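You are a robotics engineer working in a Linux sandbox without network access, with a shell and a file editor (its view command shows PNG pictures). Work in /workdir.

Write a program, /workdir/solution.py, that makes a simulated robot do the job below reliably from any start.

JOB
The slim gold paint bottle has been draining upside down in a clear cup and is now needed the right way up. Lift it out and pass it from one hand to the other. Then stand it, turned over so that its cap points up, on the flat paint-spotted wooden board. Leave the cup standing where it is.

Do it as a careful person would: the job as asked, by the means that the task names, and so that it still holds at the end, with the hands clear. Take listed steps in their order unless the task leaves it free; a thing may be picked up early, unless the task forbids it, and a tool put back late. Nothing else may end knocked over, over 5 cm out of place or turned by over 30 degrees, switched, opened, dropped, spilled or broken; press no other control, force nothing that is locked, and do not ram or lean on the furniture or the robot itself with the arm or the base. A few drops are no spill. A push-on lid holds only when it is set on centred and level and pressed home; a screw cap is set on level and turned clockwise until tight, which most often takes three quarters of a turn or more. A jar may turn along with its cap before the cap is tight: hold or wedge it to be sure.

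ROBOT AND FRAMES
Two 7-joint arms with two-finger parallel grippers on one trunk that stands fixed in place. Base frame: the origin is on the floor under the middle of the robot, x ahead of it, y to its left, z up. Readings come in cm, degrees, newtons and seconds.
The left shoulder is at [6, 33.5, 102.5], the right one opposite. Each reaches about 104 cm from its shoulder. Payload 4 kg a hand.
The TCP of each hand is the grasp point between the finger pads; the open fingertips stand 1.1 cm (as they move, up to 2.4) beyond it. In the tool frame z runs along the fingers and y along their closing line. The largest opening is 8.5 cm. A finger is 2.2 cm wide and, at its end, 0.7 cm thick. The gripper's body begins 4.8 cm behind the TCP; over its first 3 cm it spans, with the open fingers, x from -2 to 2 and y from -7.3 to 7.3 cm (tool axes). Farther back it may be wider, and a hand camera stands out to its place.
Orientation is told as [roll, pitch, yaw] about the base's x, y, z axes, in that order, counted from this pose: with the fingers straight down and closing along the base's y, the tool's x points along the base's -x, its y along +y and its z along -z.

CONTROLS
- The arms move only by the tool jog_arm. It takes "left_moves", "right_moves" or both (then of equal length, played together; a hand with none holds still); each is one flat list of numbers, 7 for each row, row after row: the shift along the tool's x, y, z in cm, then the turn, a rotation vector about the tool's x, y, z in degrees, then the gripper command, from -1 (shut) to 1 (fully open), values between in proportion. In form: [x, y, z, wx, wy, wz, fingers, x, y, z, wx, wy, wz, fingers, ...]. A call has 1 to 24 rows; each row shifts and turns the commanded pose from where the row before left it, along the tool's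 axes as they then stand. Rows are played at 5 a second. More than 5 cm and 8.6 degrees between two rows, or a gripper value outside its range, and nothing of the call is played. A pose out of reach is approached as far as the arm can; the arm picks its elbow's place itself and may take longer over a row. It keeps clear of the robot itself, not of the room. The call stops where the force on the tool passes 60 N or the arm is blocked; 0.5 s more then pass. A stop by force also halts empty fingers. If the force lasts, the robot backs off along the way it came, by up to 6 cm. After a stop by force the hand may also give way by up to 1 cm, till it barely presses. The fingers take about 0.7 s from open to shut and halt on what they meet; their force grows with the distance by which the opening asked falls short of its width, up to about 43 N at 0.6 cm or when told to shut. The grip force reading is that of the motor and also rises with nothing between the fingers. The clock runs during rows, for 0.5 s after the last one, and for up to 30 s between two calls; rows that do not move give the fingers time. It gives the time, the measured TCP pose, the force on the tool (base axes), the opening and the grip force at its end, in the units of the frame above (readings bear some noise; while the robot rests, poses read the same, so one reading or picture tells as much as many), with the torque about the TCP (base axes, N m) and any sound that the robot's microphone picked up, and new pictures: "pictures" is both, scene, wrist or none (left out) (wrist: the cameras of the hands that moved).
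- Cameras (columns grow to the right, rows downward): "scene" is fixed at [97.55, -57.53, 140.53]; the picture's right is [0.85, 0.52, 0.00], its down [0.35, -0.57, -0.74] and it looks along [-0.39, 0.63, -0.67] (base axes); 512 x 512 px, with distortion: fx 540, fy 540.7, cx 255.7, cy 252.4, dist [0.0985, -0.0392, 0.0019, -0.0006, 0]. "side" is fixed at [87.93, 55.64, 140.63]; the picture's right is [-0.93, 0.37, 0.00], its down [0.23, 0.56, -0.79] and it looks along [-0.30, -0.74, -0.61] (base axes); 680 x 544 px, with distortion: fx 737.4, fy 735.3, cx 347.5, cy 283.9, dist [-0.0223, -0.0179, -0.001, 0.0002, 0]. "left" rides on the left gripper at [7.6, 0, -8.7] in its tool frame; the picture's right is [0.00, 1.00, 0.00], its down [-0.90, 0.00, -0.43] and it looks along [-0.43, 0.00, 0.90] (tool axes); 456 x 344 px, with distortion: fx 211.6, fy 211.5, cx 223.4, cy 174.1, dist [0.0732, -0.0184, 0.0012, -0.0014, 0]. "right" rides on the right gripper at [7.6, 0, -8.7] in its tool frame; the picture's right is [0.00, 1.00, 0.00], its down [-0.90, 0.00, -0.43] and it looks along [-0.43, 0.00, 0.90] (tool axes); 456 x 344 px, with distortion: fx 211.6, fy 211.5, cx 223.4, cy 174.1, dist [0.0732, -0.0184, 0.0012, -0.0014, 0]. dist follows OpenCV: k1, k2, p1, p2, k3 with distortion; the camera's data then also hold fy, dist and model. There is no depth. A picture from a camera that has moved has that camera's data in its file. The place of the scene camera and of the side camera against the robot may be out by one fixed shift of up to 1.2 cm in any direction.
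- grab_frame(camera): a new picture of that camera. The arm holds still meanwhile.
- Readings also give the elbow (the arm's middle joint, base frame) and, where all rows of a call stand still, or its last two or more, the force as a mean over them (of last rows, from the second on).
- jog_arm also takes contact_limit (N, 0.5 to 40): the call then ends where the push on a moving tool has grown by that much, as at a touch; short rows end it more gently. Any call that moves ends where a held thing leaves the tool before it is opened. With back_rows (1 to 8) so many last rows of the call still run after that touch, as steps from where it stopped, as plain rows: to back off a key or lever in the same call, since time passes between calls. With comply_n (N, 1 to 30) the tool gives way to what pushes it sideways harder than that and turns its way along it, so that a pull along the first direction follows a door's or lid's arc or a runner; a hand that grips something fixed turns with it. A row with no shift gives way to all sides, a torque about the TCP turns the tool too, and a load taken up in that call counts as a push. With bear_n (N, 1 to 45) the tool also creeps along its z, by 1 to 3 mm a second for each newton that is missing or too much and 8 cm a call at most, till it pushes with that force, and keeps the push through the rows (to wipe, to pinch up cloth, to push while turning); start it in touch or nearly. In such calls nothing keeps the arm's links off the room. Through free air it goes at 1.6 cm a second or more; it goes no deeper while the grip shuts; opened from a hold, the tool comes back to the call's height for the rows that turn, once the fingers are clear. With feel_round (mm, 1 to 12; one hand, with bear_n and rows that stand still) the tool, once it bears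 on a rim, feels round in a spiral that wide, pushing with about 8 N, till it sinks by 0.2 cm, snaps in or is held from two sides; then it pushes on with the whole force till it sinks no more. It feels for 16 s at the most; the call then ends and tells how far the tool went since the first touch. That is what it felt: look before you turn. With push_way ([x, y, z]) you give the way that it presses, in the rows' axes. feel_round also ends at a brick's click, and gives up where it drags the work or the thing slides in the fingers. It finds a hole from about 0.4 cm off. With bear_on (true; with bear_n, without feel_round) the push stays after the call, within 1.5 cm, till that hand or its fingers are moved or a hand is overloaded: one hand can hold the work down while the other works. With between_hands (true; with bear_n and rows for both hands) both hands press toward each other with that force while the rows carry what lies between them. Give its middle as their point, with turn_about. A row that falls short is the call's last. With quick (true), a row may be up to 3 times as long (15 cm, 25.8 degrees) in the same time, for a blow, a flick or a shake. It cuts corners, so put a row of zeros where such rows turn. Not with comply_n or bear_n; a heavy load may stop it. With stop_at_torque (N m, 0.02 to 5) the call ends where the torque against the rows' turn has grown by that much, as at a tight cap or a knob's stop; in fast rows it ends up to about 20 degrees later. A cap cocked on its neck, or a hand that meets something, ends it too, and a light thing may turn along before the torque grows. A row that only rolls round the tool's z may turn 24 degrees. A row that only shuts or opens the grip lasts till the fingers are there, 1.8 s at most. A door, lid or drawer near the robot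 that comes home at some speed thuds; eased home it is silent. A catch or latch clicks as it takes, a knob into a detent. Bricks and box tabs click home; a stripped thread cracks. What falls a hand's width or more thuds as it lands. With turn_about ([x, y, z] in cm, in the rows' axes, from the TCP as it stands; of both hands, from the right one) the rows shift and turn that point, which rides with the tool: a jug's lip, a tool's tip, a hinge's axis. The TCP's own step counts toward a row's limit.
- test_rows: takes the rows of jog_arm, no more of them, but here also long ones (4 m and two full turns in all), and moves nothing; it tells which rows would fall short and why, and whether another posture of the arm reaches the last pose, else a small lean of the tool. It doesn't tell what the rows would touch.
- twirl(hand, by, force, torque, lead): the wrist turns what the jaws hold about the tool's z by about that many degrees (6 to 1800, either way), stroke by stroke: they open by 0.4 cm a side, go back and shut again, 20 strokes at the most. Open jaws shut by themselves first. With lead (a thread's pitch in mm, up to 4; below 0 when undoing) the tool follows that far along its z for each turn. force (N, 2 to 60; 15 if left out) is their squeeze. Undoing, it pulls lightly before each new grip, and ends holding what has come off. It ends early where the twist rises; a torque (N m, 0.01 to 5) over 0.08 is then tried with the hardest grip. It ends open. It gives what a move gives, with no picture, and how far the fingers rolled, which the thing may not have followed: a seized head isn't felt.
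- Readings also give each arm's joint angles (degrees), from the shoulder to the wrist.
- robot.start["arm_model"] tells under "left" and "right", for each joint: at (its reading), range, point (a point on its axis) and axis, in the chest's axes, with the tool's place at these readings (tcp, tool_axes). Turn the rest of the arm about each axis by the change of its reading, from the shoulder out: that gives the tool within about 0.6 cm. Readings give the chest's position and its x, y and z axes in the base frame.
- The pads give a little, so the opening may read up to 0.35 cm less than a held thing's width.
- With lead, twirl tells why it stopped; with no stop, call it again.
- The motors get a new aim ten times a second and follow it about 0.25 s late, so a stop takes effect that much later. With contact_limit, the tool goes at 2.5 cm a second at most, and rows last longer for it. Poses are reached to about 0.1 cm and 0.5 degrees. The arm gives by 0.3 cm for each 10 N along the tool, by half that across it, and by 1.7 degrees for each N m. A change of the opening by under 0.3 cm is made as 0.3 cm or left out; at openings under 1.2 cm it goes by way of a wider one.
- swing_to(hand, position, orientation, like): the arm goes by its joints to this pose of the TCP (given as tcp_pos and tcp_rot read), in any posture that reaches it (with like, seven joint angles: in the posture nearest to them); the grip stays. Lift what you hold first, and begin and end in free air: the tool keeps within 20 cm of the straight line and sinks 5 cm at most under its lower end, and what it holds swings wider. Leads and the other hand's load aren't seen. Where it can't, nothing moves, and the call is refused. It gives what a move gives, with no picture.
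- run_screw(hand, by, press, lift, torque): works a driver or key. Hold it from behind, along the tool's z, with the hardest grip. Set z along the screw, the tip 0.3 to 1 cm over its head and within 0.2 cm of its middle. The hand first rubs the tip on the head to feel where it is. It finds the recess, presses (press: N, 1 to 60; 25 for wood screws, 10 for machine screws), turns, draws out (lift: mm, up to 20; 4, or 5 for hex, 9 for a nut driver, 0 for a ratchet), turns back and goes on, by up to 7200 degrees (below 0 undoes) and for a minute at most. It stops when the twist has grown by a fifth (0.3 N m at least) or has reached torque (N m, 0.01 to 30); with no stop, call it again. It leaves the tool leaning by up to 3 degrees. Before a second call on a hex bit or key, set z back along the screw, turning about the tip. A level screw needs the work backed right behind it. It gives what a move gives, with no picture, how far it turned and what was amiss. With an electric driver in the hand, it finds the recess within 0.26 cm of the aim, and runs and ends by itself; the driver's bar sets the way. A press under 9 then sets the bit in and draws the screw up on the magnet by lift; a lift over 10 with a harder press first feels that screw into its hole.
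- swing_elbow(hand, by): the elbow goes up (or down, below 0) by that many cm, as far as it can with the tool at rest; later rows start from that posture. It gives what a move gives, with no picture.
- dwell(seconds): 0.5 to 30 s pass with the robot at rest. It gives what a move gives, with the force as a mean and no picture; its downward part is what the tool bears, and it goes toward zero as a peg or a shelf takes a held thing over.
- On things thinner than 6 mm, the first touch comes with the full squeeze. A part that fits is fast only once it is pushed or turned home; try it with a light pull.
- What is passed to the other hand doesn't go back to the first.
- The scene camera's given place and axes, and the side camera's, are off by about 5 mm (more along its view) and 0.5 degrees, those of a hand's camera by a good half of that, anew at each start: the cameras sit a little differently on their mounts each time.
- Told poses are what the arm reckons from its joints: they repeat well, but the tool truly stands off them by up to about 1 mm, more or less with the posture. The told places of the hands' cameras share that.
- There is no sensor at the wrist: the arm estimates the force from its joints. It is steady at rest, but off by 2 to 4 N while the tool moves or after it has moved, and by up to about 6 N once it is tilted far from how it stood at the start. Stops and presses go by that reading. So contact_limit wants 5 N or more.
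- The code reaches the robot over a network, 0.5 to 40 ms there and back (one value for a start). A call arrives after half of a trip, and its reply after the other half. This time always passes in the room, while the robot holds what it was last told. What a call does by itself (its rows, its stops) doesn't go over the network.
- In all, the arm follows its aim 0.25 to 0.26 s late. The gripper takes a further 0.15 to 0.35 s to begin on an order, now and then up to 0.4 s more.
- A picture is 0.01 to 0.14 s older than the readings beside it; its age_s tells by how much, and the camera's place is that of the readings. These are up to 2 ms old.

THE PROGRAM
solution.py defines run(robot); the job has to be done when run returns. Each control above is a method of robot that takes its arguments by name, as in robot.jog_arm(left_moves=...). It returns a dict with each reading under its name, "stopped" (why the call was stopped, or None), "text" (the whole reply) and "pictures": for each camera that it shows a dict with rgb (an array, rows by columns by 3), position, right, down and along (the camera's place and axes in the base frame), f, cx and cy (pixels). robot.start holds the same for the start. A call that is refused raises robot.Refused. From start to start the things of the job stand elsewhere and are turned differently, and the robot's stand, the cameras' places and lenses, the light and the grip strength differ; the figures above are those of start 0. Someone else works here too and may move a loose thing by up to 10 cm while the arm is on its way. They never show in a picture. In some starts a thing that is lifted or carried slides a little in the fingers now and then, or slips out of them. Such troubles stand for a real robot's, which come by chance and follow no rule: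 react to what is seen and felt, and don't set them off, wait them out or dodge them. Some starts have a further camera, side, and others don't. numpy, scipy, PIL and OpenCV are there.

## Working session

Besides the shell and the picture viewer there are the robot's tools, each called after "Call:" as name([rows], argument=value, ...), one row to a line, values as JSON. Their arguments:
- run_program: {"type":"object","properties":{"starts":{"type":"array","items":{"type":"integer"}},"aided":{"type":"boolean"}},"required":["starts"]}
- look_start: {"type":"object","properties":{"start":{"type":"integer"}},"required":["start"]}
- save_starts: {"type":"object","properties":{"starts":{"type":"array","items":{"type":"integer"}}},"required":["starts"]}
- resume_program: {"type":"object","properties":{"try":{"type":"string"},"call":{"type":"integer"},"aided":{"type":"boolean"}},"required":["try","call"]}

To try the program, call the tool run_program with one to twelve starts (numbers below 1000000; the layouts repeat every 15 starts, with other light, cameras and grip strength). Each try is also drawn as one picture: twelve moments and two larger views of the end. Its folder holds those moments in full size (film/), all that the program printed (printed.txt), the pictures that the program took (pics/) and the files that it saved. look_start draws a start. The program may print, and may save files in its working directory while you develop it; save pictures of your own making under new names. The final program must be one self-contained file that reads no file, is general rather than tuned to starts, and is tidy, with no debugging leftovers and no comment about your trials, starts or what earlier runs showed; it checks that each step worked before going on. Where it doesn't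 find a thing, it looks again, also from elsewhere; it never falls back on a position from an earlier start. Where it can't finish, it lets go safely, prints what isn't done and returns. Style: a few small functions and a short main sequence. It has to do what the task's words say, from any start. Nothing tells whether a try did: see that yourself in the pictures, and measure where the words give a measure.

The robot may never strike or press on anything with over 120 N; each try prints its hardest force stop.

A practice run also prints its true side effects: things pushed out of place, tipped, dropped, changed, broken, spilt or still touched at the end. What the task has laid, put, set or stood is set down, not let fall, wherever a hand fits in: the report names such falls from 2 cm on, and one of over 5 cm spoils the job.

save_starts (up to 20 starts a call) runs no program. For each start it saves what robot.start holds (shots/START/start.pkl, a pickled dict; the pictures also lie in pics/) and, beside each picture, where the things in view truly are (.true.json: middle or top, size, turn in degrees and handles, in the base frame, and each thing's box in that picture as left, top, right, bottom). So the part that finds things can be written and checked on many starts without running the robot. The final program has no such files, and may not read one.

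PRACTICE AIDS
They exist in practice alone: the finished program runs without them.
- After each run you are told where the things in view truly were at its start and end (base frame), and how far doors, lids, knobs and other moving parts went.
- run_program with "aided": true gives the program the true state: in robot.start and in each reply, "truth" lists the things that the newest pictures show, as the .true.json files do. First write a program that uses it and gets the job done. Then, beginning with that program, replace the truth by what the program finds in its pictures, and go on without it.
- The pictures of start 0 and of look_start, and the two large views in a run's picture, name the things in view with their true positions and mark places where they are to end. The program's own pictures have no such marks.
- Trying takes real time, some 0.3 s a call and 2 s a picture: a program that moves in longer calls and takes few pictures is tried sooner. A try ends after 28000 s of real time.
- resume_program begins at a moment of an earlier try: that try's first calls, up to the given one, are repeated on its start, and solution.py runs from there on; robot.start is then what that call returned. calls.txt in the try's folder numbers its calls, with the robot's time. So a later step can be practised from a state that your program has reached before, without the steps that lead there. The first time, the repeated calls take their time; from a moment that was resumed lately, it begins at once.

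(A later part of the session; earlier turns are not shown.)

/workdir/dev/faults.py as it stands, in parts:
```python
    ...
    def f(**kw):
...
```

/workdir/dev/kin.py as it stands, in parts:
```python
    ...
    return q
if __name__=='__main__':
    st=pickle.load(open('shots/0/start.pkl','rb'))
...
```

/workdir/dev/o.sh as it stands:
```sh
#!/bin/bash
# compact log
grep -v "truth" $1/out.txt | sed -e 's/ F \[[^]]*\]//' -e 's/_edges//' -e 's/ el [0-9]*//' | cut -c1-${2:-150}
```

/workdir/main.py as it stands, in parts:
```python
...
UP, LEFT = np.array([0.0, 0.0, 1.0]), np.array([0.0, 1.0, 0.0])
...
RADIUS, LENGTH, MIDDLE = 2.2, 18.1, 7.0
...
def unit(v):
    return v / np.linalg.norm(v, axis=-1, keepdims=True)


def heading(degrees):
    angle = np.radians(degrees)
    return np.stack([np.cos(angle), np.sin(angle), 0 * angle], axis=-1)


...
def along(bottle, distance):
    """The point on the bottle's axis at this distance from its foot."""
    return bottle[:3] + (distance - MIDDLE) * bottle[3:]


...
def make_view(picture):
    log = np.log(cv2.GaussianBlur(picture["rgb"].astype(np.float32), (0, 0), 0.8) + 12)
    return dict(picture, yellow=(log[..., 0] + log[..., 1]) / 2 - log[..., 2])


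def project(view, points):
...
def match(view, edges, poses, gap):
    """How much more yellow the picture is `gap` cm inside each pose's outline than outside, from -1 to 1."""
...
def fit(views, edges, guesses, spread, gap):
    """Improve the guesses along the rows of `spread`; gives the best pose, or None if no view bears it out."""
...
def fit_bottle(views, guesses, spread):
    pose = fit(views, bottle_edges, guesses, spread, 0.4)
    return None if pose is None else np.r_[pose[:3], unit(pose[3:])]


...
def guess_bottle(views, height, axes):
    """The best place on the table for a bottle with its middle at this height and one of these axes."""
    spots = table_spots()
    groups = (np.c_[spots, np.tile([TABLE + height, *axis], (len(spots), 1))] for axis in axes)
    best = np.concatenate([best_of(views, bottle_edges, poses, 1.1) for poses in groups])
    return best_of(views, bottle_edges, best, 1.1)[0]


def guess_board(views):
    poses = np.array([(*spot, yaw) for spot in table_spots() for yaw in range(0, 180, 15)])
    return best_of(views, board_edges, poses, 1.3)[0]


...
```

```bash
cd /workdir && dev/o.sh runs/013_start20 | sed -n 26,60p; echo; dev/o.sh runs/013_start18 | sed -n 14,28p; echo; dev/o.sh runs/013_start22 | sed -n 2,42p
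```

```text
38 jog_a l t 81.2 [70.1, 4.97, 90.45] w 7.69 0.1 [-32, 93, -63, 101, 61, -37, -146]  
39 swing l t 84.8 [69.63, 17.24, 99.68] w 7.69 0.0 [-43, 68, -54, 103, 83, -39, -92]  
40 swing l t 88.3 [65.01, 30.21, 98.99] w 7.69 0.0 [-54, 52, -43, 105, 104, -42, -36]  
   fit board [ 85.11 -14.71  84.28] [0.38]
44 swing r t 93.2 [85.08, -14.87, 97.72] w 4.39 36.2 [-22, 60, -45, 82, 49, -14, -2]  
### DROP right
47 swing l t 100.3 [68.5, 5.24, 99.02] w 7.69 0.2 [-22, 52, -45, 107, 49, -31, 2]  
48 jog_a l t 101.4 [68.51, 5.26, 99.03] w 7.69 0.0 [-22, 52, -45, 107, 49, -31, 2]  
49 jog_a r t 103.3 [85.12, -14.86, 97.75] w 7.69 0.1 [-22, 60, -45, 82, 49, -14, -2]  
50 jog_a r t 104.8 [75.81, -21.4, 101.43] w 7.69 0.1 [-37, 50, -50, 101, 51, -20, -3]  
51 jog_a r t 105.5 [75.8, -21.39, 99.02] w 7.69 0.1 [-35, 52, -47, 102, 49, -23, 0]  
52 swing r t 109.0 [65.06, -28.74, 99.0] w 7.69 0.0 [-53, 51, -43, 106, 100, -41, -34]  
53 swing l t 110.2 [64.98, 11.19, 98.99] w 7.69 0.1 [-32, 49, -45, 115, 57, -34, -1]  
   fit bottle [ 84.98 -14.8   83.99  -0.01   0.     1.15] [0.45 0.47]
58 swing r t 116.8 [76.04, -22.31, 91.94] w 7.69 0.0 [-37, 65, -45, 99, 64, -31, 0]  
   fit bottle [ 84.95 -14.79  83.98  -0.01  -0.     1.1 ] [0.45 0.5 ]
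63 jog_a r t 124.2 [81.18, -17.91, 87.16] w 7.69 0.0 [-28, 72, -43, 88, 61, -30, 2]  
   fit bottle [ 84.94 -14.8   83.91  -0.     0.     1.12] [0.46 0.51]
68 jog_a r t 130.2 [84.98, -14.79, 85.93] w 7.69 0.1 [-23, 76, -43, 79, 63, -26, -2]  
69 jog_a r t 132.0 [84.98, -14.81, 85.93] w 4.36 37.1 [-23, 76, -43, 79, 63, -26, -2]  
70 jog_a r t 133.9 [84.97, -14.77, 98.91] w 4.36 36.5 [-26, 65, -52, 80, 70, -15, -14]  
71 swing l t 137.0 [65.08, 30.22, 98.98] w 7.69 0.1 [-54, 52, -43, 105, 104, -42, -36]  
   fit board [ 85.06 -14.66  85.62] [0.38]
75 swing r t 140.1 [85.08, -14.7, 97.63] w 4.36 36.8 [-22, 62, -44, 84, 46, -22, 3]  
76 swing l t 143.7 [68.39, 5.28, 99.0] w 7.69 0.1 [-22, 51, -45, 108, 48, -31, 3]  
   fit bottle [ 85.1  -14.71  95.45  -0.    -0.01   0.94] [0.57]
   fit board [ 85.25 -15.13  84.13] [0.45]
81 jog_a r t 147.1 [85.29, -15.13, 87.75] w 4.36 36.6 [-21, 71, -40, 83, 47, -29, 7]  
   fit bottle [ 85.24 -15.17  85.48  -0.     0.     1.  ] [0.39]
   fit board [ 85.16 -15.09  83.09] [0.44]
86 jog_a r t 151.1 [85.27, -15.14, 85.93] w 4.36 37.1 [-20, 73, -39, 82, 48, -30, 7] STOP stopped in row 9 (right hand): the force on the tool changed
   fit bottle [ 85.24 -15.16  83.7   -0.    -0.     1.  ] [0.37]
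88 jog_a r t 153.5 [85.27, -15.16, 85.91] w 7.66 0.1 [-20, 73, -39, 82, 48, -30, 7]  
89 jog_a r t 155.0 [74.09, -22.88, 89.34] w 7.66 0.1 [-34, 63, -38, 106, 48, -40, 12]  
   fit bottle [ 85.11 -15.06  84.02  -0.01  -0.     1.17] [0.45 0.55]

26 swing r t 48.9 [55.02, -33.72, 98.96] w 8.5 0.0 [-66, 46, -40, 118, 106, -50, -30]  
27 swing l t 53.1 [74.26, -2.4, 107.06] w 4.41 21.7 [-9, 50, -46, 98, 17, -34, -29]  
28 swing l t 56.9 [73.58, -8.11, 106.52] w 4.38 21.4 [-5, 58, -48, 95, 24, -41, -91]  
### DROP left
31 swing l t 64.3 [71.49, -13.67, 100.97] w 4.2 21.1 [0, 70, -49, 92, 32, -49, -154]  
32 jog_a l t 65.8 [71.58, -13.61, 92.07] w 4.2 21.5 [1, 80, -46, 88, 38, -54, -154]  
   fit bottle [ 72.16 -14.29  96.2    0.13  -0.16   0.92] [0.46]
34 jog_a r t 73.7 [66.68, -22.35, 100.84] w 7.73 0.0 [-44, 48, -42, 104, 98, -40, -50]  
   fit bottle [ 72.18 -14.3   96.31   0.12  -0.15   0.92] [0.46]
36 jog_a r t 79.0 [72.45, -14.6, 98.29] w 7.73 0.0 [-32, 55, -44, 96, 90, -31, -43]  
37 jog_a r t 81.2 [72.49, -14.67, 98.3] w 4.3 21.1 [-32, 55, -44, 96, 90, -30, -43]  
38 jog_a l t 82.9 [71.56, -13.62, 92.04] w 7.73 0.1 [1, 80, -46, 88, 38, -54, -154]  
39 jog_a l t 84.8 [60.02, 0.19, 90.42] w 7.73 0.1 [-15, 79, -40, 118, 46, -72, -145]  
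40 swing l t 89.0 [59.4, 12.27, 101.45] w 7.73 0.0 [-38, 59, -44, 122, 67, -56, -80]  
41 swing l t 92.9 [55.0, 25.47, 99.0] w 7.73 0.0 [-58, 44, -44, 126, 87, -43, -15]  

5 swing r t 4.2 [57.8, -11.55, 95.93] w 8.53 0.1 [-27, 34, -56, 108, 31, 18, 80]  
6 swing r t 8.1 [56.33, -6.0, 98.97] w 8.53 0.1 [-24, 44, -45, 130, 35, -45, 16]  
7 swing l t 12.1 [53.45, 71.14, 99.3] w 8.53 0.1 [-46, 22, -13, 106, 49, 15, -82]  
8 swing l t 15.9 [56.34, 33.93, 99.01] w 8.53 0.0 [-66, 47, -43, 116, 107, -47, -32]  
   fit bottle [74.07 13.76 87.12  0.11  0.19 -1.55] [0.44 0.41]
13 swing r t 22.1 [64.78, 5.66, 92.04] w 8.53 0.1 [-1, 67, -43, 114, 14, -65, 34]  
   fit bottle [74.11 13.69 87.09  0.08  0.17 -1.28] [0.44 0.42]
18 jog_a r t 29.9 [70.04, 9.98, 90.74] w 7.71 0.1 [3, 70, -43, 100, 13, -57, 32]  
   fit bottle [74.12 13.67 86.99  0.07  0.13 -1.12] [0.44 0.44]
23 jog_a r t 36.9 [74.0, 13.27, 90.16] w 7.71 0.0 [7, 73, -43, 89, 12, -50, 32]  
24 jog_a r t 38.6 [74.0, 13.26, 90.19] w 4.4 28.2 [7, 73, -43, 89, 12, -50, 32]  
25 jog_a r t 40.5 [73.96, 13.4, 103.17] w 4.4 28.9 [6, 58, -45, 90, 2, -39, 32]  
26 swing l t 43.7 [55.14, 15.92, 98.96] w 8.53 0.1 [-43, 44, -45, 132, 59, -43, 4]  
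27 swing r t 47.8 [74.76, 7.52, 105.44] w 4.35 26.4 [-5, 59, -49, 94, 19, -40, -32]  
28 swing r t 51.7 [74.0, 1.7, 104.14] w 4.35 27.1 [-16, 64, -53, 98, 36, -41, -96]  
29 swing r t 55.5 [71.83, -4.11, 101.07] w 4.28 25.4 [-28, 75, -61, 102, 53, -39, -158]  
30 jog_a r t 57.0 [71.86, -4.0, 91.86] w 4.28 25.7 [-27, 86, -56, 98, 61, -43, -156]  
   fit bottle [72.1  -3.72 95.22  0.1   0.12  0.93] [0.53]
32 jog_a l t 64.9 [66.57, 4.17, 100.58] w 7.64 0.1 [-25, 50, -50, 108, 52, -26, -10]  
   fit bottle [72.04 -3.82 94.75  0.1   0.12  0.99] [0.44]
34 jog_a l t 70.2 [72.37, -3.44, 97.78] w 7.64 0.0 [-11, 56, -44, 94, 46, -23, -7]  
35 jog_a l t 72.4 [72.37, -3.38, 97.86] w 4.35 28.2 [-11, 56, -44, 94, 45, -23, -7]  
36 jog_a r t 74.1 [71.86, -4.0, 91.9] w 7.64 0.0 [-27, 86, -56, 98, 60, -44, -155]  
37 jog_a r t 76.2 [60.34, -17.82, 90.34] w 7.64 0.0 [-49, 85, -49, 118, 76, -48, -156]  
38 swing r t 79.8 [60.29, -30.73, 98.99] w 7.64 0.0 [-63, 65, -48, 111, 102, -50, -102]  
39 swing r t 83.5 [55.25, -43.11, 99.02] w 7.64 0.1 [-75, 51, -42, 105, 124, -56, -45]  
   fit board [ 71.17 -25.62  32.28] [0.4]
43 swing l t 88.3 [71.16, -25.58, 98.82] w 4.35 28.4 [50, 53, 9, 75, -21, -20, 10]  
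44 swing r t 89.4 [55.02, -45.95, 98.96] w 7.64 0.0 [-75, 53, -42, 99, 129, -60, -48]  
   fit bottle [ 71.13 -25.56  96.02  -0.01   0.     1.  ] [0.47]
   fit board [ 71.2  -25.66  32.88] [0.42]
49 jog_a l t 93.0 [71.21, -25.72, 88.39] w 4.35 28.2 [48, 63, 6, 74, -18, -29, 8]  
   fit bottle [ 71.17 -25.69  85.6   -0.     0.     1.  ] [0.33]
   fit board [ 70.99 -25.66  33.58] [0.37]
54 jog_a l t 96.8 [71.29, -25.71, 86.34] w 4.35 28.2 [48, 65, 5, 74, -18, -30, 7] STOP stopped in row 9 (left hand): the force on the tool changed by 
   fit bottle [ 71.41 -25.8   83.56  -0.04   0.03   0.94] [0.3]
56 jog_a l t 99.3 [71.24, -25.71, 86.34] w 7.64 0.0 [48, 65, 5, 74, -18, -30, 7]  
57 jog_a l t 100.8 [60.37, -18.12, 90.8] w 7.64 0.1 [50, 50, 3, 104, -16, -46, 5]  
   fit bottle [ 71.05 -25.65  83.55   0.01  -0.01   1.32] [0.51 0.41]
   fit board [ 71.16 -25.71  32.82] [0.38]
```

```bash
cd /workdir && echo '{}' > dev/plan.json; grep -A3 "^60 " runs/013_start19/out.txt | cut -c1-260; ls runs/013_start19/pics | tr '\n' ' '
```

```text
60 swing r t 112.4 [77.59, -8.77, 100.96] F [-0.9, 1.3, -4.1] w 4.16 34.4 [-24, 61, -45, 90, 70, -35, -14] el 123  
61 jog_a r t 114.8 [77.64, -8.81, 92.07] F [-2.5, 4.2, -1.5] w 4.51 27.8 [-23, 71, -41, 89, 68, -40, -5] el 117  
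   truth left [('ottle', [77.0, -9.8, 86.3], 15), ('board', [71.5, -17.8, 76.3], 0), ('e cap', [75.6, -11.4, 94.4], 15), ('p cup', [80.1, 10.1, 81.0], 0)]
   fit bottle_edges [77.46 -9.02 86.21 -0.15 -0.18  0.91] [0.45]
000_left.json 000_left.png 000_right.json 000_right.png 000_scene.json 000_scene.png 000_side.json 000_side.png 001_scene.json 001_scene.png 002_side.json 002_side.png 003_left.json 003_left.png 004_right.json 004_right.png 012_left.json 012_left.png 013_right.json 013_right.png 014_scene.json 014_scene.png 015_side.json 015_side.png 018_left.json 018_left.png 019_right.json 019_right.png 020_scene.json 020_scene.png 021_side.json 021_side.png 024_left.json 024_left.png 025_right.json 025_right.png 026_scene.json 026_scene.png 027_side.json 027_side.png 053_left.json 053_left.png 054_right.json 054_right.png 055_scene.json 055_scene.png 056_side.json 056_side.png 059_left.json 059_left.png 060_right.json 060_right.png 061_scene.json 061_scene.png 062_side.json 062_side.png 065_left.json 065_left.png 066_right.json 066_right.png 067_scene.json 067_scene.png 068_side.json 068_side.png 077_left.json 077_left.png 087_left.json 087_left.png 088_right.json 088_right.png 089_scene.json 089_scene.png 090_side.json 090_side.png 093_left.json 093_left.png 094_right.json 094_right.png 095_scene.json 095_scene.png 096_side.json 096_side.png 099_left.json 099_left.png 100_right.json 100_right.png 101_scene.json 101_scene.png 102_side.json 102_side.png 110_left.json 110_left.png 113_left.json 113_left.png 120_right.json 120_right.png 121_scene.json 121_scene.png 122_side.json 122_side.png 125_right.json 125_right.png 126_right.json 126_right.png 127_scene.json 127_scene.png 128_side.json 128_side.png 130_right.json 130_right.png 131_right.json 131_right.png 132_scene.json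 132_scene.png 133_side.json 133_side.png 135_right.json 135_right.png 138_left.json 138_left.png 139_right.json 139_right.png 140_scene.json 140_scene.png 141_side.json 141_side.png 142_right.json 142_right.png 143_scene.json 143_scene.png 144_side.json 144_side.png 
```

Call:
run_program(starts=[15,16,17,19], aided=true)

```text
start 15: the program ran to its end; ended at 111 s after 65 calls; force stops 0; side effects: none; picture: runs/014_start15/film.png
truly, at the start (base frame, cm): gold paint bottle middle [84.2, 13.8, 86.4], turned -54.0 degrees; drying board middle [82.5, -16.5, 76.3], turned -4.0 degrees
truly, at the end (base frame, cm): gold paint bottle middle [82.6, -16.5, 84.3], turned -50.0 degrees; drying board middle [82.5, -16.5, 76.3], turned -4.0 degrees; gold paint bottle cap middle [82.6, -16.5, 92.7], turned -50.0 degrees; clear drip cup middle [85.0, 15.0, 81.0], turned -90.0 degrees; grey floor tile middle [98.0, -26.0, 76.4], turned -85.0 degrees; single doorway tile middle [98.0, -17.5, 78.9], turned -90.0 degrees; bare floor tile middle [106.5, -26.0, 76.3], turned -93.0 degrees; primed floor tile middle [106.5, -18.0, 76.4], turned -89.0 degrees; red basecoat brush middle [106.5, -8.2, 76.4], turned 5.0 degrees; rough plaster cast middle [101.0, 15.0, 76.6], turned -90.0 degrees; yellow stippling brush middle [105.2, -2.4, 76.4], turned -6.0 degrees; earth stone paint bottle cap middle [112.8, -38.6, 87.0], turned -98.0 degrees; earth stone paint bottle middle [112.8, -38.6, 81.1], turned -98.0 degrees
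Done: the bottle has changed hands and stands cap up on the board.

start 16: the program ran to its end; ended at 109 s after 64 calls; force stops 0; side effects: none; picture: runs/014_start16/film.png
truly, at the start (base frame, cm): gold paint bottle middle [79.2, 13.8, 86.4], turned -54.0 degrees; drying board middle [74.3, -15.1, 76.3], turned -106.0 degrees
truly, at the end (base frame, cm): gold paint bottle middle [74.3, -15.4, 84.3], turned -61.0 degrees; drying board middle [74.3, -15.1, 76.3], turned -106.0 degrees; gold paint bottle cap middle [74.3, -15.4, 92.7], turned -61.0 degrees; clear drip cup middle [80.0, 15.0, 81.0], turned -90.0 degrees; grey floor tile middle [93.0, -26.0, 76.4], turned -85.0 degrees; single doorway tile middle [93.0, -17.5, 78.9], turned -90.0 degrees; bare floor tile middle [101.5, -26.0, 76.3], turned -93.0 degrees; primed floor tile middle [101.5, -18.0, 76.4], turned -89.0 degrees; red basecoat brush middle [101.5, -8.2, 76.4], turned 5.0 degrees
Done: the bottle has changed hands and stands cap up on the board.

start 17: the program ran to its end; ended at 111 s after 65 calls; force stops 0; side effects: none; picture: runs/014_start17/film.png
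truly, at the start (base frame, cm): gold paint bottle middle [79.2, 8.9, 86.4], turned -54.0 degrees; drying board middle [75.9, -19.0, 76.3], turned 83.0 degrees
truly, at the end (base frame, cm): gold paint bottle middle [75.7, -19.0, 84.3], turned -45.0 degrees; drying board middle [75.9, -19.0, 76.3], turned 83.0 degrees; gold paint bottle cap middle [75.7, -19.0, 92.7], turned -45.0 degrees; clear drip cup middle [80.0, 10.0, 81.0], turned -90.0 degrees; grey floor tile middle [93.0, -31.0, 76.4], turned -85.0 degrees; single doorway tile middle [93.0, -22.5, 78.9], turned -90.0 degrees; primed floor tile middle [101.5, -23.0, 76.4], turned -89.0 degrees; bare floor tile middle [101.5, -31.0, 76.3], turned -93.0 degrees; red basecoat brush middle [101.5, -13.2, 76.4], turned 5.0 degrees; yellow stippling brush middle [100.2, -7.4, 76.4], turned -6.0 degrees; rough plaster cast middle [96.0, 10.0, 76.6], turned -90.0 degrees
Done: the bottle has changed hands and stands cap up on the board.

start 19: the program ran to its end; ended at 112 s after 65 calls; force stops 0; side effects: none; picture: runs/014_start19/film.png
truly, at the start (base frame, cm): gold paint bottle middle [79.2, 8.8, 86.4], turned -54.0 degrees; drying board middle [71.5, -17.8, 76.3], turned -55.0 degrees
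truly, at the end (base frame, cm): gold paint bottle middle [71.7, -18.0, 84.3], turned -51.0 degrees; drying board middle [71.5, -17.8, 76.3], turned -55.0 degrees; gold paint bottle cap middle [71.7, -18.0, 92.7], turned -51.0 degrees; clear drip cup middle [80.0, 10.0, 81.0], turned -90.0 degrees; grey floor tile middle [93.0, -31.0, 76.4], turned -85.0 degrees; single doorway tile middle [93.0, -22.5, 78.9], turned -90.0 degrees; primed floor tile middle [101.5, -23.0, 76.4], turned -89.0 degrees; bare floor tile middle [101.5, -31.0, 76.3], turned -93.0 degrees
Done: the bottle has changed hands and stands cap up on the board.
```

```bash
cd /workdir && sed -n 50,64p runs/013_start17/calls.txt; cat > solution.py <<'E'
def run(robot):
    for cam in ("scene", "left", "right"):
        n = robot.grab_frame(camera=cam)
    print(n["time"], n["right_tcp_pos"], [(x["name"], x["centre"]) for x in n.get("truth", []) if "board" in x["name"] or x["name"] == "gold paint bottle"])
E
```

```text
50 93.9 s grab_frame
51 101.0 s jog_arm
52 101.0 s grab_frame
53 101.0 s grab_frame
54 101.0 s grab_frame
55 101.1 s grab_frame
56 107.7 s jog_arm
57 109.9 s jog_arm
58 111.8 s jog_arm
59 112.6 s swing_to
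60 117.3 s swing_to
61 118.8 s jog_arm
62 118.8 s grab_frame
63 126.6 s jog_arm
64 126.6 s grab_frame
```

Call:
resume_program(try="013_start17", call=58, aided=true)

```text
start 17: the program crashed; ended at 112 s after 3 calls; force stops 0; side effects: gold paint is still touched; picture: runs/015_start17/film.png
truly, at the start (base frame, cm): gold paint bottle middle [79.2, 8.9, 86.4], turned -54.0 degrees; drying board middle [75.9, -19.0, 76.3], turned 83.0 degrees
truly, at the end (base frame, cm): gold paint bottle middle [67.8, -9.1, 91.2], turned -33.0 degrees; drying board middle [70.8, -26.5, 76.3], turned 81.0 degrees; gold paint bottle cap middle [72.6, -2.2, 91.1], turned -33.0 degrees; clear drip cup middle [80.0, 10.0, 81.0], turned -90.0 degrees; single doorway tile middle [93.0, -22.5, 78.9], turned -90.0 degrees; grey floor tile middle [93.0, -31.0, 76.4], turned -85.0 degrees; yellow stippling brush middle [100.2, -7.4, 76.4], turned -6.0 degrees; red basecoat brush middle [101.5, -13.2, 76.4], turned 5.0 degrees; primed floor tile middle [101.5, -23.0, 76.4], turned -89.0 degrees; rough plaster cast middle [96.0, 10.0, 76.6], turned -90.0 degrees; stirring rod middle [101.5, 2.5, 76.3], turned 0.0 degrees; blue mop brush middle [102.2, -2.8, 76.4], turned 1.0 degrees; bare floor tile middle [101.5, -31.0, 76.3], turned -93.0 degrees
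Traceback (most recent call last):
  File "solution.py", line 4, in run
    print(n["time"], n["right_tcp_pos"], [(x["name"], x["centre"]) for x in n.get("truth", []) if "board" in x["name"] or x["name"] == "gold paint bottle"])
          ~^^^^^^^^
KeyError: 'time'
```

```bash
cd /workdir && cat > solution.py <<'E'
def run(robot):
    for cam in ("scene", "left", "right"):
        n = robot.grab_frame(camera=cam)
E
```

```text
(no output)
```

Call:
resume_program(try="013_start17", call=56, aided=true)

```text
start 17: the program ran to its end; ended at 108 s after 3 calls; force stops 0; side effects: gold paint was dropped, not set down; picture: runs/016_start17/film.png
truly, at the start (base frame, cm): gold paint bottle middle [79.2, 8.9, 86.4], turned -54.0 degrees; drying board middle [75.9, -19.0, 76.3], turned 83.0 degrees
truly, at the end (base frame, cm): gold paint bottle middle [67.7, -9.1, 78.2], turned -33.0 degrees; drying board middle [70.8, -26.5, 76.3], turned 81.0 degrees; gold paint bottle cap middle [72.5, -2.1, 78.1], turned -33.0 degrees; clear drip cup middle [80.0, 10.0, 81.0], turned -90.0 degrees; single doorway tile middle [93.0, -22.5, 78.9], turned -90.0 degrees; grey floor tile middle [93.0, -31.0, 76.4], turned -85.0 degrees; yellow stippling brush middle [100.2, -7.4, 76.4], turned -6.0 degrees; red basecoat brush middle [101.5, -13.2, 76.4], turned 5.0 degrees; primed floor tile middle [101.5, -23.0, 76.4], turned -89.0 degrees; rough plaster cast middle [96.0, 10.0, 76.6], turned -90.0 degrees; stirring rod middle [101.5, 2.5, 76.3], turned 0.0 degrees; blue mop brush middle [102.2, -2.8, 76.4], turned 1.0 degrees; bare floor tile middle [101.5, -31.0, 76.3], turned -93.0 degrees
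```

```bash
cd /workdir && cat > solution.py <<'E'
def run(robot):
    def show(n, tag):
        t = robot.grab_frame(camera="left")
        print(tag, n["time"], n["right_tcp_pos"], n["right_gripper_width"], n["right_gripper_force"], n["stopped"], [(x["centre"], x["tilt"]) for x in t.get("truth", []) if x["name"] == "gold paint bottle"])
    show(robot.start, "start")
    for k in range(3):
        show(robot.dwell(seconds=1.5), "dwell")
    for k in range(2):
        n = robot.jog_arm(right_moves=[-1.8, 0, 0.15, 0, 0, 0, -1] * 5); show(n, "down")
        n = robot.jog_arm(right_moves=[1.8, 0, -0.15, 0, 0, 0, -1] * 5); show(n, "up")
    print(n["text"])
E
```

```text
(no output)
```

Call:
resume_program(try="013_start19", call=60, aided=true)

```text
start 19: the program ran to its end; ended at 125 s after 15 calls; force stops 0; side effects: gold paint is still touched; gold paint was dropped, not set down; picture: runs/017_start19/film.png
truly, at the start (base frame, cm): gold paint bottle middle [79.2, 8.8, 86.4], turned -54.0 degrees; drying board middle [71.5, -17.8, 76.3], turned -55.0 degrees
truly, at the end (base frame, cm): gold paint bottle middle [76.9, -9.8, 95.2], turned -31.0 degrees; drying board middle [71.5, -17.8, 76.3], turned -55.0 degrees; gold paint bottle cap middle [75.5, -11.4, 103.4], turned -31.0 degrees; clear drip cup middle [80.1, 10.1, 81.0], turned -90.0 degrees; single doorway tile middle [93.0, -22.5, 78.9], turned -90.0 degrees; yellow stippling brush middle [100.2, -7.4, 76.4], turned -6.0 degrees; red basecoat brush middle [101.5, -13.2, 76.4], turned 5.0 degrees; rough plaster cast middle [96.0, 10.0, 76.6], turned -90.0 degrees; stirring rod middle [101.5, 2.5, 76.3], turned 0.0 degrees; blue mop brush middle [102.2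, -2.8, 76.4], turned 1.0 degrees; grey floor tile middle [93.0, -31.0, 76.4], turned -85.0 degrees; primed floor tile middle [101.5, -23.0, 76.4], turned -89.0 degrees; brown paint pot lid middle [111.5, -21.2, 79.9], turned -90.0 degrees; sanding block middle [107.5, 10.5, 77.5], turned -81.0 degrees; brown paint pot middle [111.5, -21.2, 78.0], turned -90.0 degrees
start 112.4 [77.61, -8.78, 100.96] 4.16 34.5 None [([77.7, -8.7, 95.7], 20)]
dwell 114.5 [77.6, -8.76, 100.99] 4.16 34.0 None [([77.7, -8.6, 95.7], 20)]
dwell 116.5 [77.59, -8.76, 100.99] 4.16 34.7 None [([77.7, -8.6, 95.7], 20)]
dwell 118.5 [77.59, -8.76, 100.99] 4.16 34.6 None [([77.7, -8.6, 95.7], 20)]
down 120.9 [77.55, -8.82, 91.94] 4.51 27.7 None [([76.9, -9.8, 86.2], 15)]
up 122.4 [77.59, -8.84, 101.01] 4.51 27.8 None [([76.9, -9.8, 95.2], 15)]
down 123.9 [77.61, -8.84, 91.93] 4.54 27.5 None [([76.9, -9.8, 86.1], 15)]
up 125.4 [77.58, -8.85, 101.01] 4.54 28.0 None [([76.9, -9.8, 95.2], 15)]
time: 125.4
left_tcp_pos: [60.91, 11.21, 98.99]
left_tcp_rot: [0.2, 74.9, 129.9]
left_force: [0.2, -1.7, 0.2]
left_wrist_torque: [0.1, -0.37, 0.03]
left_gripper_width: 7.65
left_gripper_force: 0.0
left_joint angles: [-33.4, 46.6, -45.5, 122.1, 52.5, -37.9, 3.9]
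left_elbow: [30.78, 50.29, 131.69]
right_tcp_pos: [77.58, -8.85, 101.01]
right_tcp_rot: [-1.2, 85.0, -131.0]
right_force: [-0.9, 1.6, -4.2]
right_wrist_torque: [0.62, -0.36, -0.34]
right_gripper_width: 4.54
right_gripper_force: 28.0
right_joint angles: [-24.2, 61.2, -44.3, 90.3, 70.0, -35.3, -14.1]
right_elbow: [39.12, -48.7, 123.1]
right joints allow a turn about the tool's z of: [360.0, -210.0]
chest position: [0.0, 0.01, 102.47]
chest axes: [[1.0, 0.0, 0.0], [0.0, 1.0, 0.0], [0.0, 0.0, 1.0]]
```

```bash
cd /workdir && cat > solution.py <<'E'
def run(robot):
    def show(n, tag):
        t = robot.grab_frame(camera="left")
        print(tag, n["time"], n["right_tcp_pos"], n["right_gripper_width"], n["right_gripper_force"], n["stopped"], [(x["centre"], x["tilt"]) for x in t.get("truth", []) if x["name"] == "gold paint bottle"])
    show(robot.start, "start")
    robot.grab_frame(camera="right")
    show(robot.dwell(seconds=1.5), "dwell")
    robot.grab_frame(camera="right")
E
```

```text
(no output)
```

Call:
resume_program(try="013_start19", call=58, aided=true)

```text
start 19: the program ran to its end; ended at 111 s after 5 calls; force stops 0; side effects: gold paint is still touched; gold paint was dropped, not set down; picture: runs/018_start19/film.png
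truly, at the start (base frame, cm): gold paint bottle middle [79.2, 8.8, 86.4], turned -54.0 degrees; drying board middle [71.5, -17.8, 76.3], turned -55.0 degrees
truly, at the end (base frame, cm): gold paint bottle middle [76.7, -8.8, 90.0], turned -32.0 degrees; drying board middle [71.5, -17.8, 76.3], turned -55.0 degrees; gold paint bottle cap middle [75.7, -9.7, 98.4], turned -32.0 degrees; clear drip cup middle [80.1, 10.1, 81.0], turned -90.0 degrees; single doorway tile middle [93.0, -22.5, 78.9], turned -90.0 degrees; yellow stippling brush middle [100.2, -7.4, 76.4], turned -6.0 degrees; red basecoat brush middle [101.5, -13.2, 76.4], turned 5.0 degrees; rough plaster cast middle [96.0, 10.0, 76.6], turned -90.0 degrees; stirring rod middle [101.5, 2.5, 76.3], turned 0.0 degrees; blue mop brush middle [102.2, -2.8, 76.4], turned 1.0 degrees; grey floor tile middle [93.0, -31.0, 76.4], turned -85.0 degrees; primed floor tile middle [101.5, -23.0, 76.4], turned -89.0 degrees; brown paint pot lid middle [111.5, -21.2, 79.9], turned -90.0 degrees; sanding block middle [107.5, 10.5, 77.5], turned -81.0 degrees; brown paint pot middle [111.5, -21.2, 78.0], turned -90.0 degrees; black ink pot lid middle [111.5, -30.0, 79.9], turned -90.0 degrees
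start 108.9 [77.26, -8.32, 95.31] 4.16 34.5 None [([76.7, -8.8, 90.1], 9)]
dwell 110.9 [77.25, -8.29, 95.27] 4.16 33.9 None [([76.7, -8.8, 90.0], 9)]
```

```bash
cd /workdir && cat > solution.py <<'E'
def run(robot):
    def show(n, tag):
        t = robot.grab_frame(camera="left")
        print(tag, n["time"], n["right_tcp_pos"], n["right_gripper_width"], n["right_gripper_force"], n["stopped"], [(x["centre"], x["tilt"]) for x in t.get("truth", []) if x["name"] == "gold paint bottle"])
    show(robot.start, "start")
    robot.grab_frame(camera="right")
    for k in range(7):
        show(robot.jog_arm(right_moves=[1.8, 0, -0.45, 0, 0, 0, -1]), "up")
    robot.grab_frame(camera="right")
E
```

```text
(no output)
```

Call:
resume_program(try="013_start19", call=57, aided=true)

```text
start 19: the program ran to its end; ended at 112 s after 17 calls; force stops 0; side effects: gold paint is still touched; gold paint was dropped, not set down; picture: runs/019_start19/film.png
truly, at the start (base frame, cm): gold paint bottle middle [79.2, 8.8, 86.4], turned -54.0 degrees; drying board middle [71.5, -17.8, 76.3], turned -55.0 degrees
truly, at the end (base frame, cm): gold paint bottle middle [77.1, -8.6, 93.3], turned -32.0 degrees; drying board middle [71.5, -17.8, 76.3], turned -55.0 degrees; gold paint bottle cap middle [76.1, -9.6, 101.6], turned -32.0 degrees; clear drip cup middle [80.1, 10.1, 81.0], turned -90.0 degrees; single doorway tile middle [93.0, -22.5, 78.9], turned -90.0 degrees; yellow stippling brush middle [100.2, -7.4, 76.4], turned -6.0 degrees; red basecoat brush middle [101.5, -13.2, 76.4], turned 5.0 degrees; rough plaster cast middle [96.0, 10.0, 76.6], turned -90.0 degrees; stirring rod middle [101.5, 2.5, 76.3], turned 0.0 degrees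; blue mop brush middle [102.2, -2.8, 76.4], turned 1.0 degrees; grey floor tile middle [93.0, -31.0, 76.4], turned -85.0 degrees; primed floor tile middle [101.5, -23.0, 76.4], turned -89.0 degrees; brown paint pot lid middle [111.5, -21.2, 79.9], turned -90.0 degrees; sanding block middle [107.5, 10.5, 77.5], turned -81.0 degrees; brown paint pot middle [111.5, -21.2, 78.0], turned -90.0 degrees; black ink pot lid middle [111.5, -30.0, 79.9], turned -90.0 degrees
start 107.0 [77.28, -8.38, 82.28] 4.22 39.0 None [([77.1, -8.6, 83.7], 0)]
up 107.7 [77.32, -8.43, 84.16] 4.19 14.5 None [([77.1, -8.6, 83.8], 1)]
up 108.5 [77.35, -8.35, 85.91] 4.19 6.3 None [([76.9, -8.8, 84.0], 9)]
up 109.2 [77.35, -8.25, 87.77] 4.19 36.2 None [([76.9, -8.7, 85.9], 9)]
up 110.1 [77.41, -8.25, 89.68] 4.19 36.1 None [([76.9, -8.7, 87.8], 9)]
up 110.8 [77.4, -8.24, 91.56] 4.19 36.0 None [([76.9, -8.7, 89.7], 9)]
up 111.5 [77.49, -8.15, 93.36] 4.19 36.4 None [([77.0, -8.6, 91.5], 9)]
up 112.2 [77.58, -8.19, 95.21] 4.19 36.4 None [([77.1, -8.6, 93.3], 9)]
```

```bash
cd /workdir && cat > dev/trueholds.py <<'E'
import sys,glob,re,numpy as np,ast
for d in sorted(sum((glob.glob('runs/%s_start*'%r) for r in sys.argv[1:]),[])):
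    L=open(d+'/out.txt').read().split('\n'); last={}; out=[]; cur=None; b=None
    def off(h):
        m,c=np.array(b['ottle']),np.array(b['e cap']); a=(c-m)/np.linalg.norm(c-m); v=last[h]-m
        return '%s%.1f(%.1f)'%(h,7.7+v@a,np.linalg.norm(v-(v@a)*a))
    for l in L:
        m=re.match(r'\d+ \w+ (\w) t \S+ \[(.*?)\].* w (\S+) (\S+)',l)
        if m:
            h=m[1]; last[h]=np.array([float(x) for x in m[2].split(',')])
            if 3.8<float(m[3])<5:
                if cur!=h and b and 'e cap' in b: out.append('| GRIP '+off(h))
                cur=h; out.append('%s/%d'%(m[3][1:],float(m[4])))
            elif cur==h: cur=None
        elif 'truth' in l:
            b={x[0]:x[1] for x in ast.literal_eval(l[l.index('['):])}
            if cur and 'e cap' in b and 'ottle' in b and (not out or out[-1]!=off(cur)): out.append(off(cur))
    print(d[5:],' '.join(out))
E
python dev/trueholds.py 012 013 014
```

```text
012_start3 | GRIP l3.3(0.1) .41/34 .41/35 .41/35 .41/35 .41/35 .41/35 l3.4(0.1) | GRIP r9.4(0.1) .37/35 r9.4(0.2) .37/35 r9.4(0.0) .37/35 r9.4(0.0) .37/35 r9.4(0.1)
013_start15 | GRIP l3.7(0.1) .4/26 .4/26 .37/26 .37/27 .37/26 .37/26 .37/26 .37/26 .37/26 .37/26 .37/26 .37/26 .37/26
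013_start16 | GRIP l3.4(0.4) .4/20 .4/20
013_start17 | GRIP l3.8(0.2) .4/33 .4/33 .4/33 | GRIP r3.3(1.1) .4/33 .4/33 .4/34 .4/33 r3.3(1.1) | GRIP l9.3(0.2) .36/34 l9.3(0.1) .36/33 l9.2(0.2) l9.2(0.1) .36/33 l9.2(0.2) l9.2(0.1) .36/33 l9.3(0.1)
013_start18 | GRIP l3.7(0.2) .41/21 .41/21 .41/21 .38/21 .2/21 .2/21 l2.6(0.4) l2.6(0.2) | GRIP r9.0(0.2) .3/21 r9.0(0.0) .3/21 r9.1(0.1) .3/20 r9.1(0.2) r9.1(0.1) .3/21 r9.1(0.2)
013_start19 | GRIP l3.5(0.6) .45/38 .45/37 .42/38 .42/38 .42/37 .42/37 | GRIP r6.2(0.3) .22/38 .16/34 .16/34 .51/27 r13.0(2.6) .51/26 | GRIP r6.3(0.4) .19/38 .19/38 .19/38 .19/37 r6.2(0.4) | GRIP l12.2(0.4) .35/38 l12.2(0.4) .32/38 l12.2(0.4) l12.1(0.4) .32/38 l12.2(0.3) .32/37 l12.2(0.4)
013_start20 | GRIP l3.5(0.3) .39/36 .39/36 .39/37 .39/36 .39/36 .39/36 l3.5(0.4) l3.5(0.3) | GRIP r9.4(0.1) .39/36 r9.5(0.2) .39/36 | GRIP r9.3(0.1) .36/37 .36/36 r9.3(0.1) .36/36 r9.3(0.1) .36/36 r9.3(0.1) r9.3(0.0) .36/37 r9.3(0.1)
013_start21 | GRIP l3.8(0.3) .44/25 .44/25 .44/25 .41/23 .38/23 .38/23 l3.6(0.3) | GRIP r9.6(0.0) .41/25 r9.6(0.1) .41/25 .41/24 | GRIP r8.6(0.3) .41/25 .38/25 r9.6(0.3) .38/24 r9.6(0.2) .38/25 r9.5(0.2) .38/24 r9.5(0.3)
013_start22 | GRIP r3.9(0.1) .4/28 .4/28 .35/26 .35/27 .28/25 .28/25 r3.6(0.2) | GRIP l9.7(0.1) .35/28 l9.7(0.1) .35/28 l9.7(0.0) .35/28 l9.7(0.0) .35/28 l9.7(0.0)
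013_start23 | GRIP l3.5(0.5) .44/22 | GRIP l1.0(0.5) .41/22 .41/23 .41/22 .41/22 .41/22 .41/22 l1.2(0.5) | GRIP r9.6(0.3) .41/21 r9.6(0.1) .41/22 r9.6(0.1) .3/21 r9.7(0.1) .3/20 r9.7(0.0)
013_start24 | GRIP l3.2(0.1) .4/25 .4/25 .4/25 .4/25 .4/25 .4/25 l3.1(0.1) l3.2(0.1) | GRIP r9.4(0.1) .35/25 | GRIP r12.0(0.0) .4/26 r12.0(0.1) .4/25 r11.9(0.1) r12.0(0.1) .4/25 r12.0(0.1) r12.0(0.0) .4/25 r12.0(0.0)
014_start15 | GRIP l3.7(0.1) .4/26 .4/26 .4/26 .4/27 .4/26 .4/27 l3.7(0.1) | GRIP r9.8(0.1) .4/27 r9.8(0.1) .4/26 r9.7(0.0) .4/26 r9.7(0.0) r9.8(0.0) .4/26 r9.7(0.1)
014_start16 | GRIP l3.4(0.4) .4/20 .32/19 .32/19 .32/19 .28/18 .28/17 l3.3(0.2) | GRIP r9.4(0.3) .4/20 r9.6(0.3) .4/19 r9.5(0.1) .36/20 r9.5(0.1) r9.5(0.2) .36/20 r9.5(0.1)
014_start17 | GRIP l3.7(0.2) .4/33 .4/33 .4/33 .4/34 .4/33 .4/33 l3.5(0.1) l3.6(0.1) | GRIP r9.5(0.0) .36/32 r9.5(0.1) .36/33 r9.5(0.0) .32/31 r9.5(0.2) .32/30 r9.5(0.1)
014_start19 | GRIP l3.6(0.7) .45/38 .45/38 .42/38 .42/38 .42/38 .42/38 l3.6(0.2) | GRIP r9.5(0.1) .42/38 r9.6(0.1) .42/38 r9.6(0.1) .42/37 r9.6(0.1) .42/37 r9.6(0.1)
```

```bash
cd /workdir && ls runs/011_start200/pics | grep png | tr '\n' ' '; cat runs/011_start200/pics/012_left.json; cat > dev/t5.py <<'E'
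import sys,glob,json,re; sys.path.insert(0,'/workdir')
import main; from main import *
from multiprocessing import Pool
def load(p):
    j=json.load(open(p[:-4]+'.json')); v={k:(np.array(x) if isinstance(x,list) else x) for k,x in j.items()}
    v['rgb']=cv2.imread(p)[...,::-1].copy(); return v
def erase(v,pts):
    r,c=project(v,pts); m=np.zeros(v['rgb'].shape[:2],np.uint8)
    cv2.fillConvexPoly(m,cv2.convexHull(np.c_[c,r].astype(np.int32)),255); m=cv2.dilate(m,np.ones((9,9),np.uint8))
    v['rgb']=cv2.inpaint(v['rgb'],m,3,cv2.INPAINT_TELEA); return v
def one(d):
    cv2.setNumThreads(1)
    L=open(d+'/out.txt').read().split('\n')
    g=lambda l:np.array([float(x) for x in l[l.index('[')+1:l.index(']')].split()])
    b=g([l for l in L if 'fit bottle' in l][0]); b[3:]=unit(b[3:]); bo=g([l for l in L if 'fit board' in l][-1])
    P=sorted(glob.glob(d+'/pics/*.png')); P=[p for p in P if int(p.split('/')[-1][:3])>4]
    n=len(glob.glob(d+'/pics/000*.png')); views=[load(p) for p in P[:n]]
    pts=np.array([along(b,s)+2.6*heading(a) for s in(0,18) for a in range(0,360,30)])
    views=[make_view(erase(v,pts)) for v in views]
    main.SEEN=-9
    guesses=[guess_bottle(views,LENGTH-MIDDLE,[-UP]),guess_bottle(views,MIDDLE,[UP]),guess_bottle(views,RADIUS,heading(np.arange(0,360,15)))]
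    r=fit_bottle(views[:2],guesses*2,np.diag([1,1,1,.1,.1,.1])); s=[match(v,bottle_edges,r[None],0.4)[0] for v in views]
    views=[load(p) for p in P[-(n-1):]]
    pts=np.array([[bo[0],bo[1],76.3]+u*7.6*heading(bo[2])+w*6.1*heading(bo[2]+90) for u in(-1,1) for w in(-1,1)])
    views=[make_view(erase(v,pts)) for v in views]
    q=fit(views[:1],board_edges,[guess_board(views)],np.diag([1,1,8]),1.2); t=[match(v,board_edges,q[None],1.2)[0] for v in views]
    return '%s %s %s | %s %s'%(d[9:],r.round(1),np.round(s,2),q.round(0),np.round(t,2))
if __name__=='__main__':
    for x in Pool(4).map(one,sorted(glob.glob('runs/011_*'))): print(x)
E
nproc; OMP_NUM_THREADS=1 python dev/t5.py
```

```text
000_left.png 000_right.png 000_scene.png 000_side.png 001_scene.png 002_side.png 003_left.png 004_right.png 012_left.png 013_right.png 014_scene.png 015_side.png 018_left.png 019_right.png 020_scene.png 021_side.png 024_left.png 025_right.png 026_scene.png 027_side.png 040_right.png 043_right.png 053_left.png 054_scene.png 055_side.png 059_left.png 060_left.png 061_scene.png 062_side.png 064_left.png 065_left.png 066_scene.png 067_side.png 069_left.png 073_left.png 074_right.png 075_scene.png 076_side.png 077_left.png 078_scene.png 079_side.png {"position": [61.29, 34.43, 108.61], "right": [-0.7705, -0.6374, -0.0061], "down": [-0.4094, 0.5021, -0.7618], "along": [0.4886, -0.5844, -0.6478], "f": 211.6, "cx": 223.4, "cy": 174.1, "fy": 211.5, "dist": [0.0732, -0.0184, 0.0012, -0.0014, 0], "model": "radial", "age_s": 0.026}2
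start1001 [92.8 -7.4 83.  -0.8 -0.2  0.6] [0.07 0.45 0.   0.01] | [ 58. -24.  90.] [0.18 0.12 0.13]
start123459 [ 54.1 -10.5  85.3   0.1   0.4  -0.9] [ 0.17  0.35 -0.    0.05] | [96.  5. -6.] [0.04 0.05 0.08]
start200 [ 80.3 -11.7  80.1  -0.2   0.9   0.4] [ 0.19  0.1   0.07 -0.01] | [ 88. -23. 142.] [0.22 0.2  0.11]
start250000 [58.6  4.  87.  -0.1 -0.5  0.8] [0.15 0.46 0.04 0.  ] | [ 57. -25.  91.] [0.17 0.01 0.14]
start31337 [ 71.3 -14.9  82.1  -0.4  -0.1   0.9] [ 0.06  0.41 -0.    0.04] | [100. -12.  -5.] [0.17 0.14 0.15]
start333336 [78.5 -6.3 76.4 -0.5  0.9  0.2] [0.14 0.19 0.06 0.07] | [ 78. -17.  47.] [0.26 0.07 0.1 ]
start480007 [54.1 -3.1 88.   0.1  0.4 -0.9] [ 0.16  0.33  0.   -0.01] | [95. -7. -5.] [0.14 0.2  0.15]
start50003 [99.   9.5 79.9 -0.3 -0.9  0.3] [ 0.21  0.31 -0.01  0.11] | [ 70. -23. 132.] [ 0.25 -0.07  0.02]
start555554 [59.2 -4.9 85.   0.1  0.4 -0.9] [0.18 0.34 0.01 0.  ] | [97. -1. 85.] [0.17 0.15 0.13]
start700003 [ 58.9 -11.2  86.8   0.1   0.4  -0.9] [0.18 0.32 0.   0.01] | [ 99. -14.   1.] [0.17 0.2  0.27]
start812345 [ 79.7 -11.4  81.3  -0.5  -0.2   0.8] [ 0.1   0.41 -0.01  0.03] | [61. -3. -6.] [0.12 0.12 0.14]
start999997 [100.   16.2  79.8  -0.4   0.9   0.3] [ 0.29  0.23 -0.02  0.02] | [101.  15.  -4.] [0.   0.23 0.23]
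```

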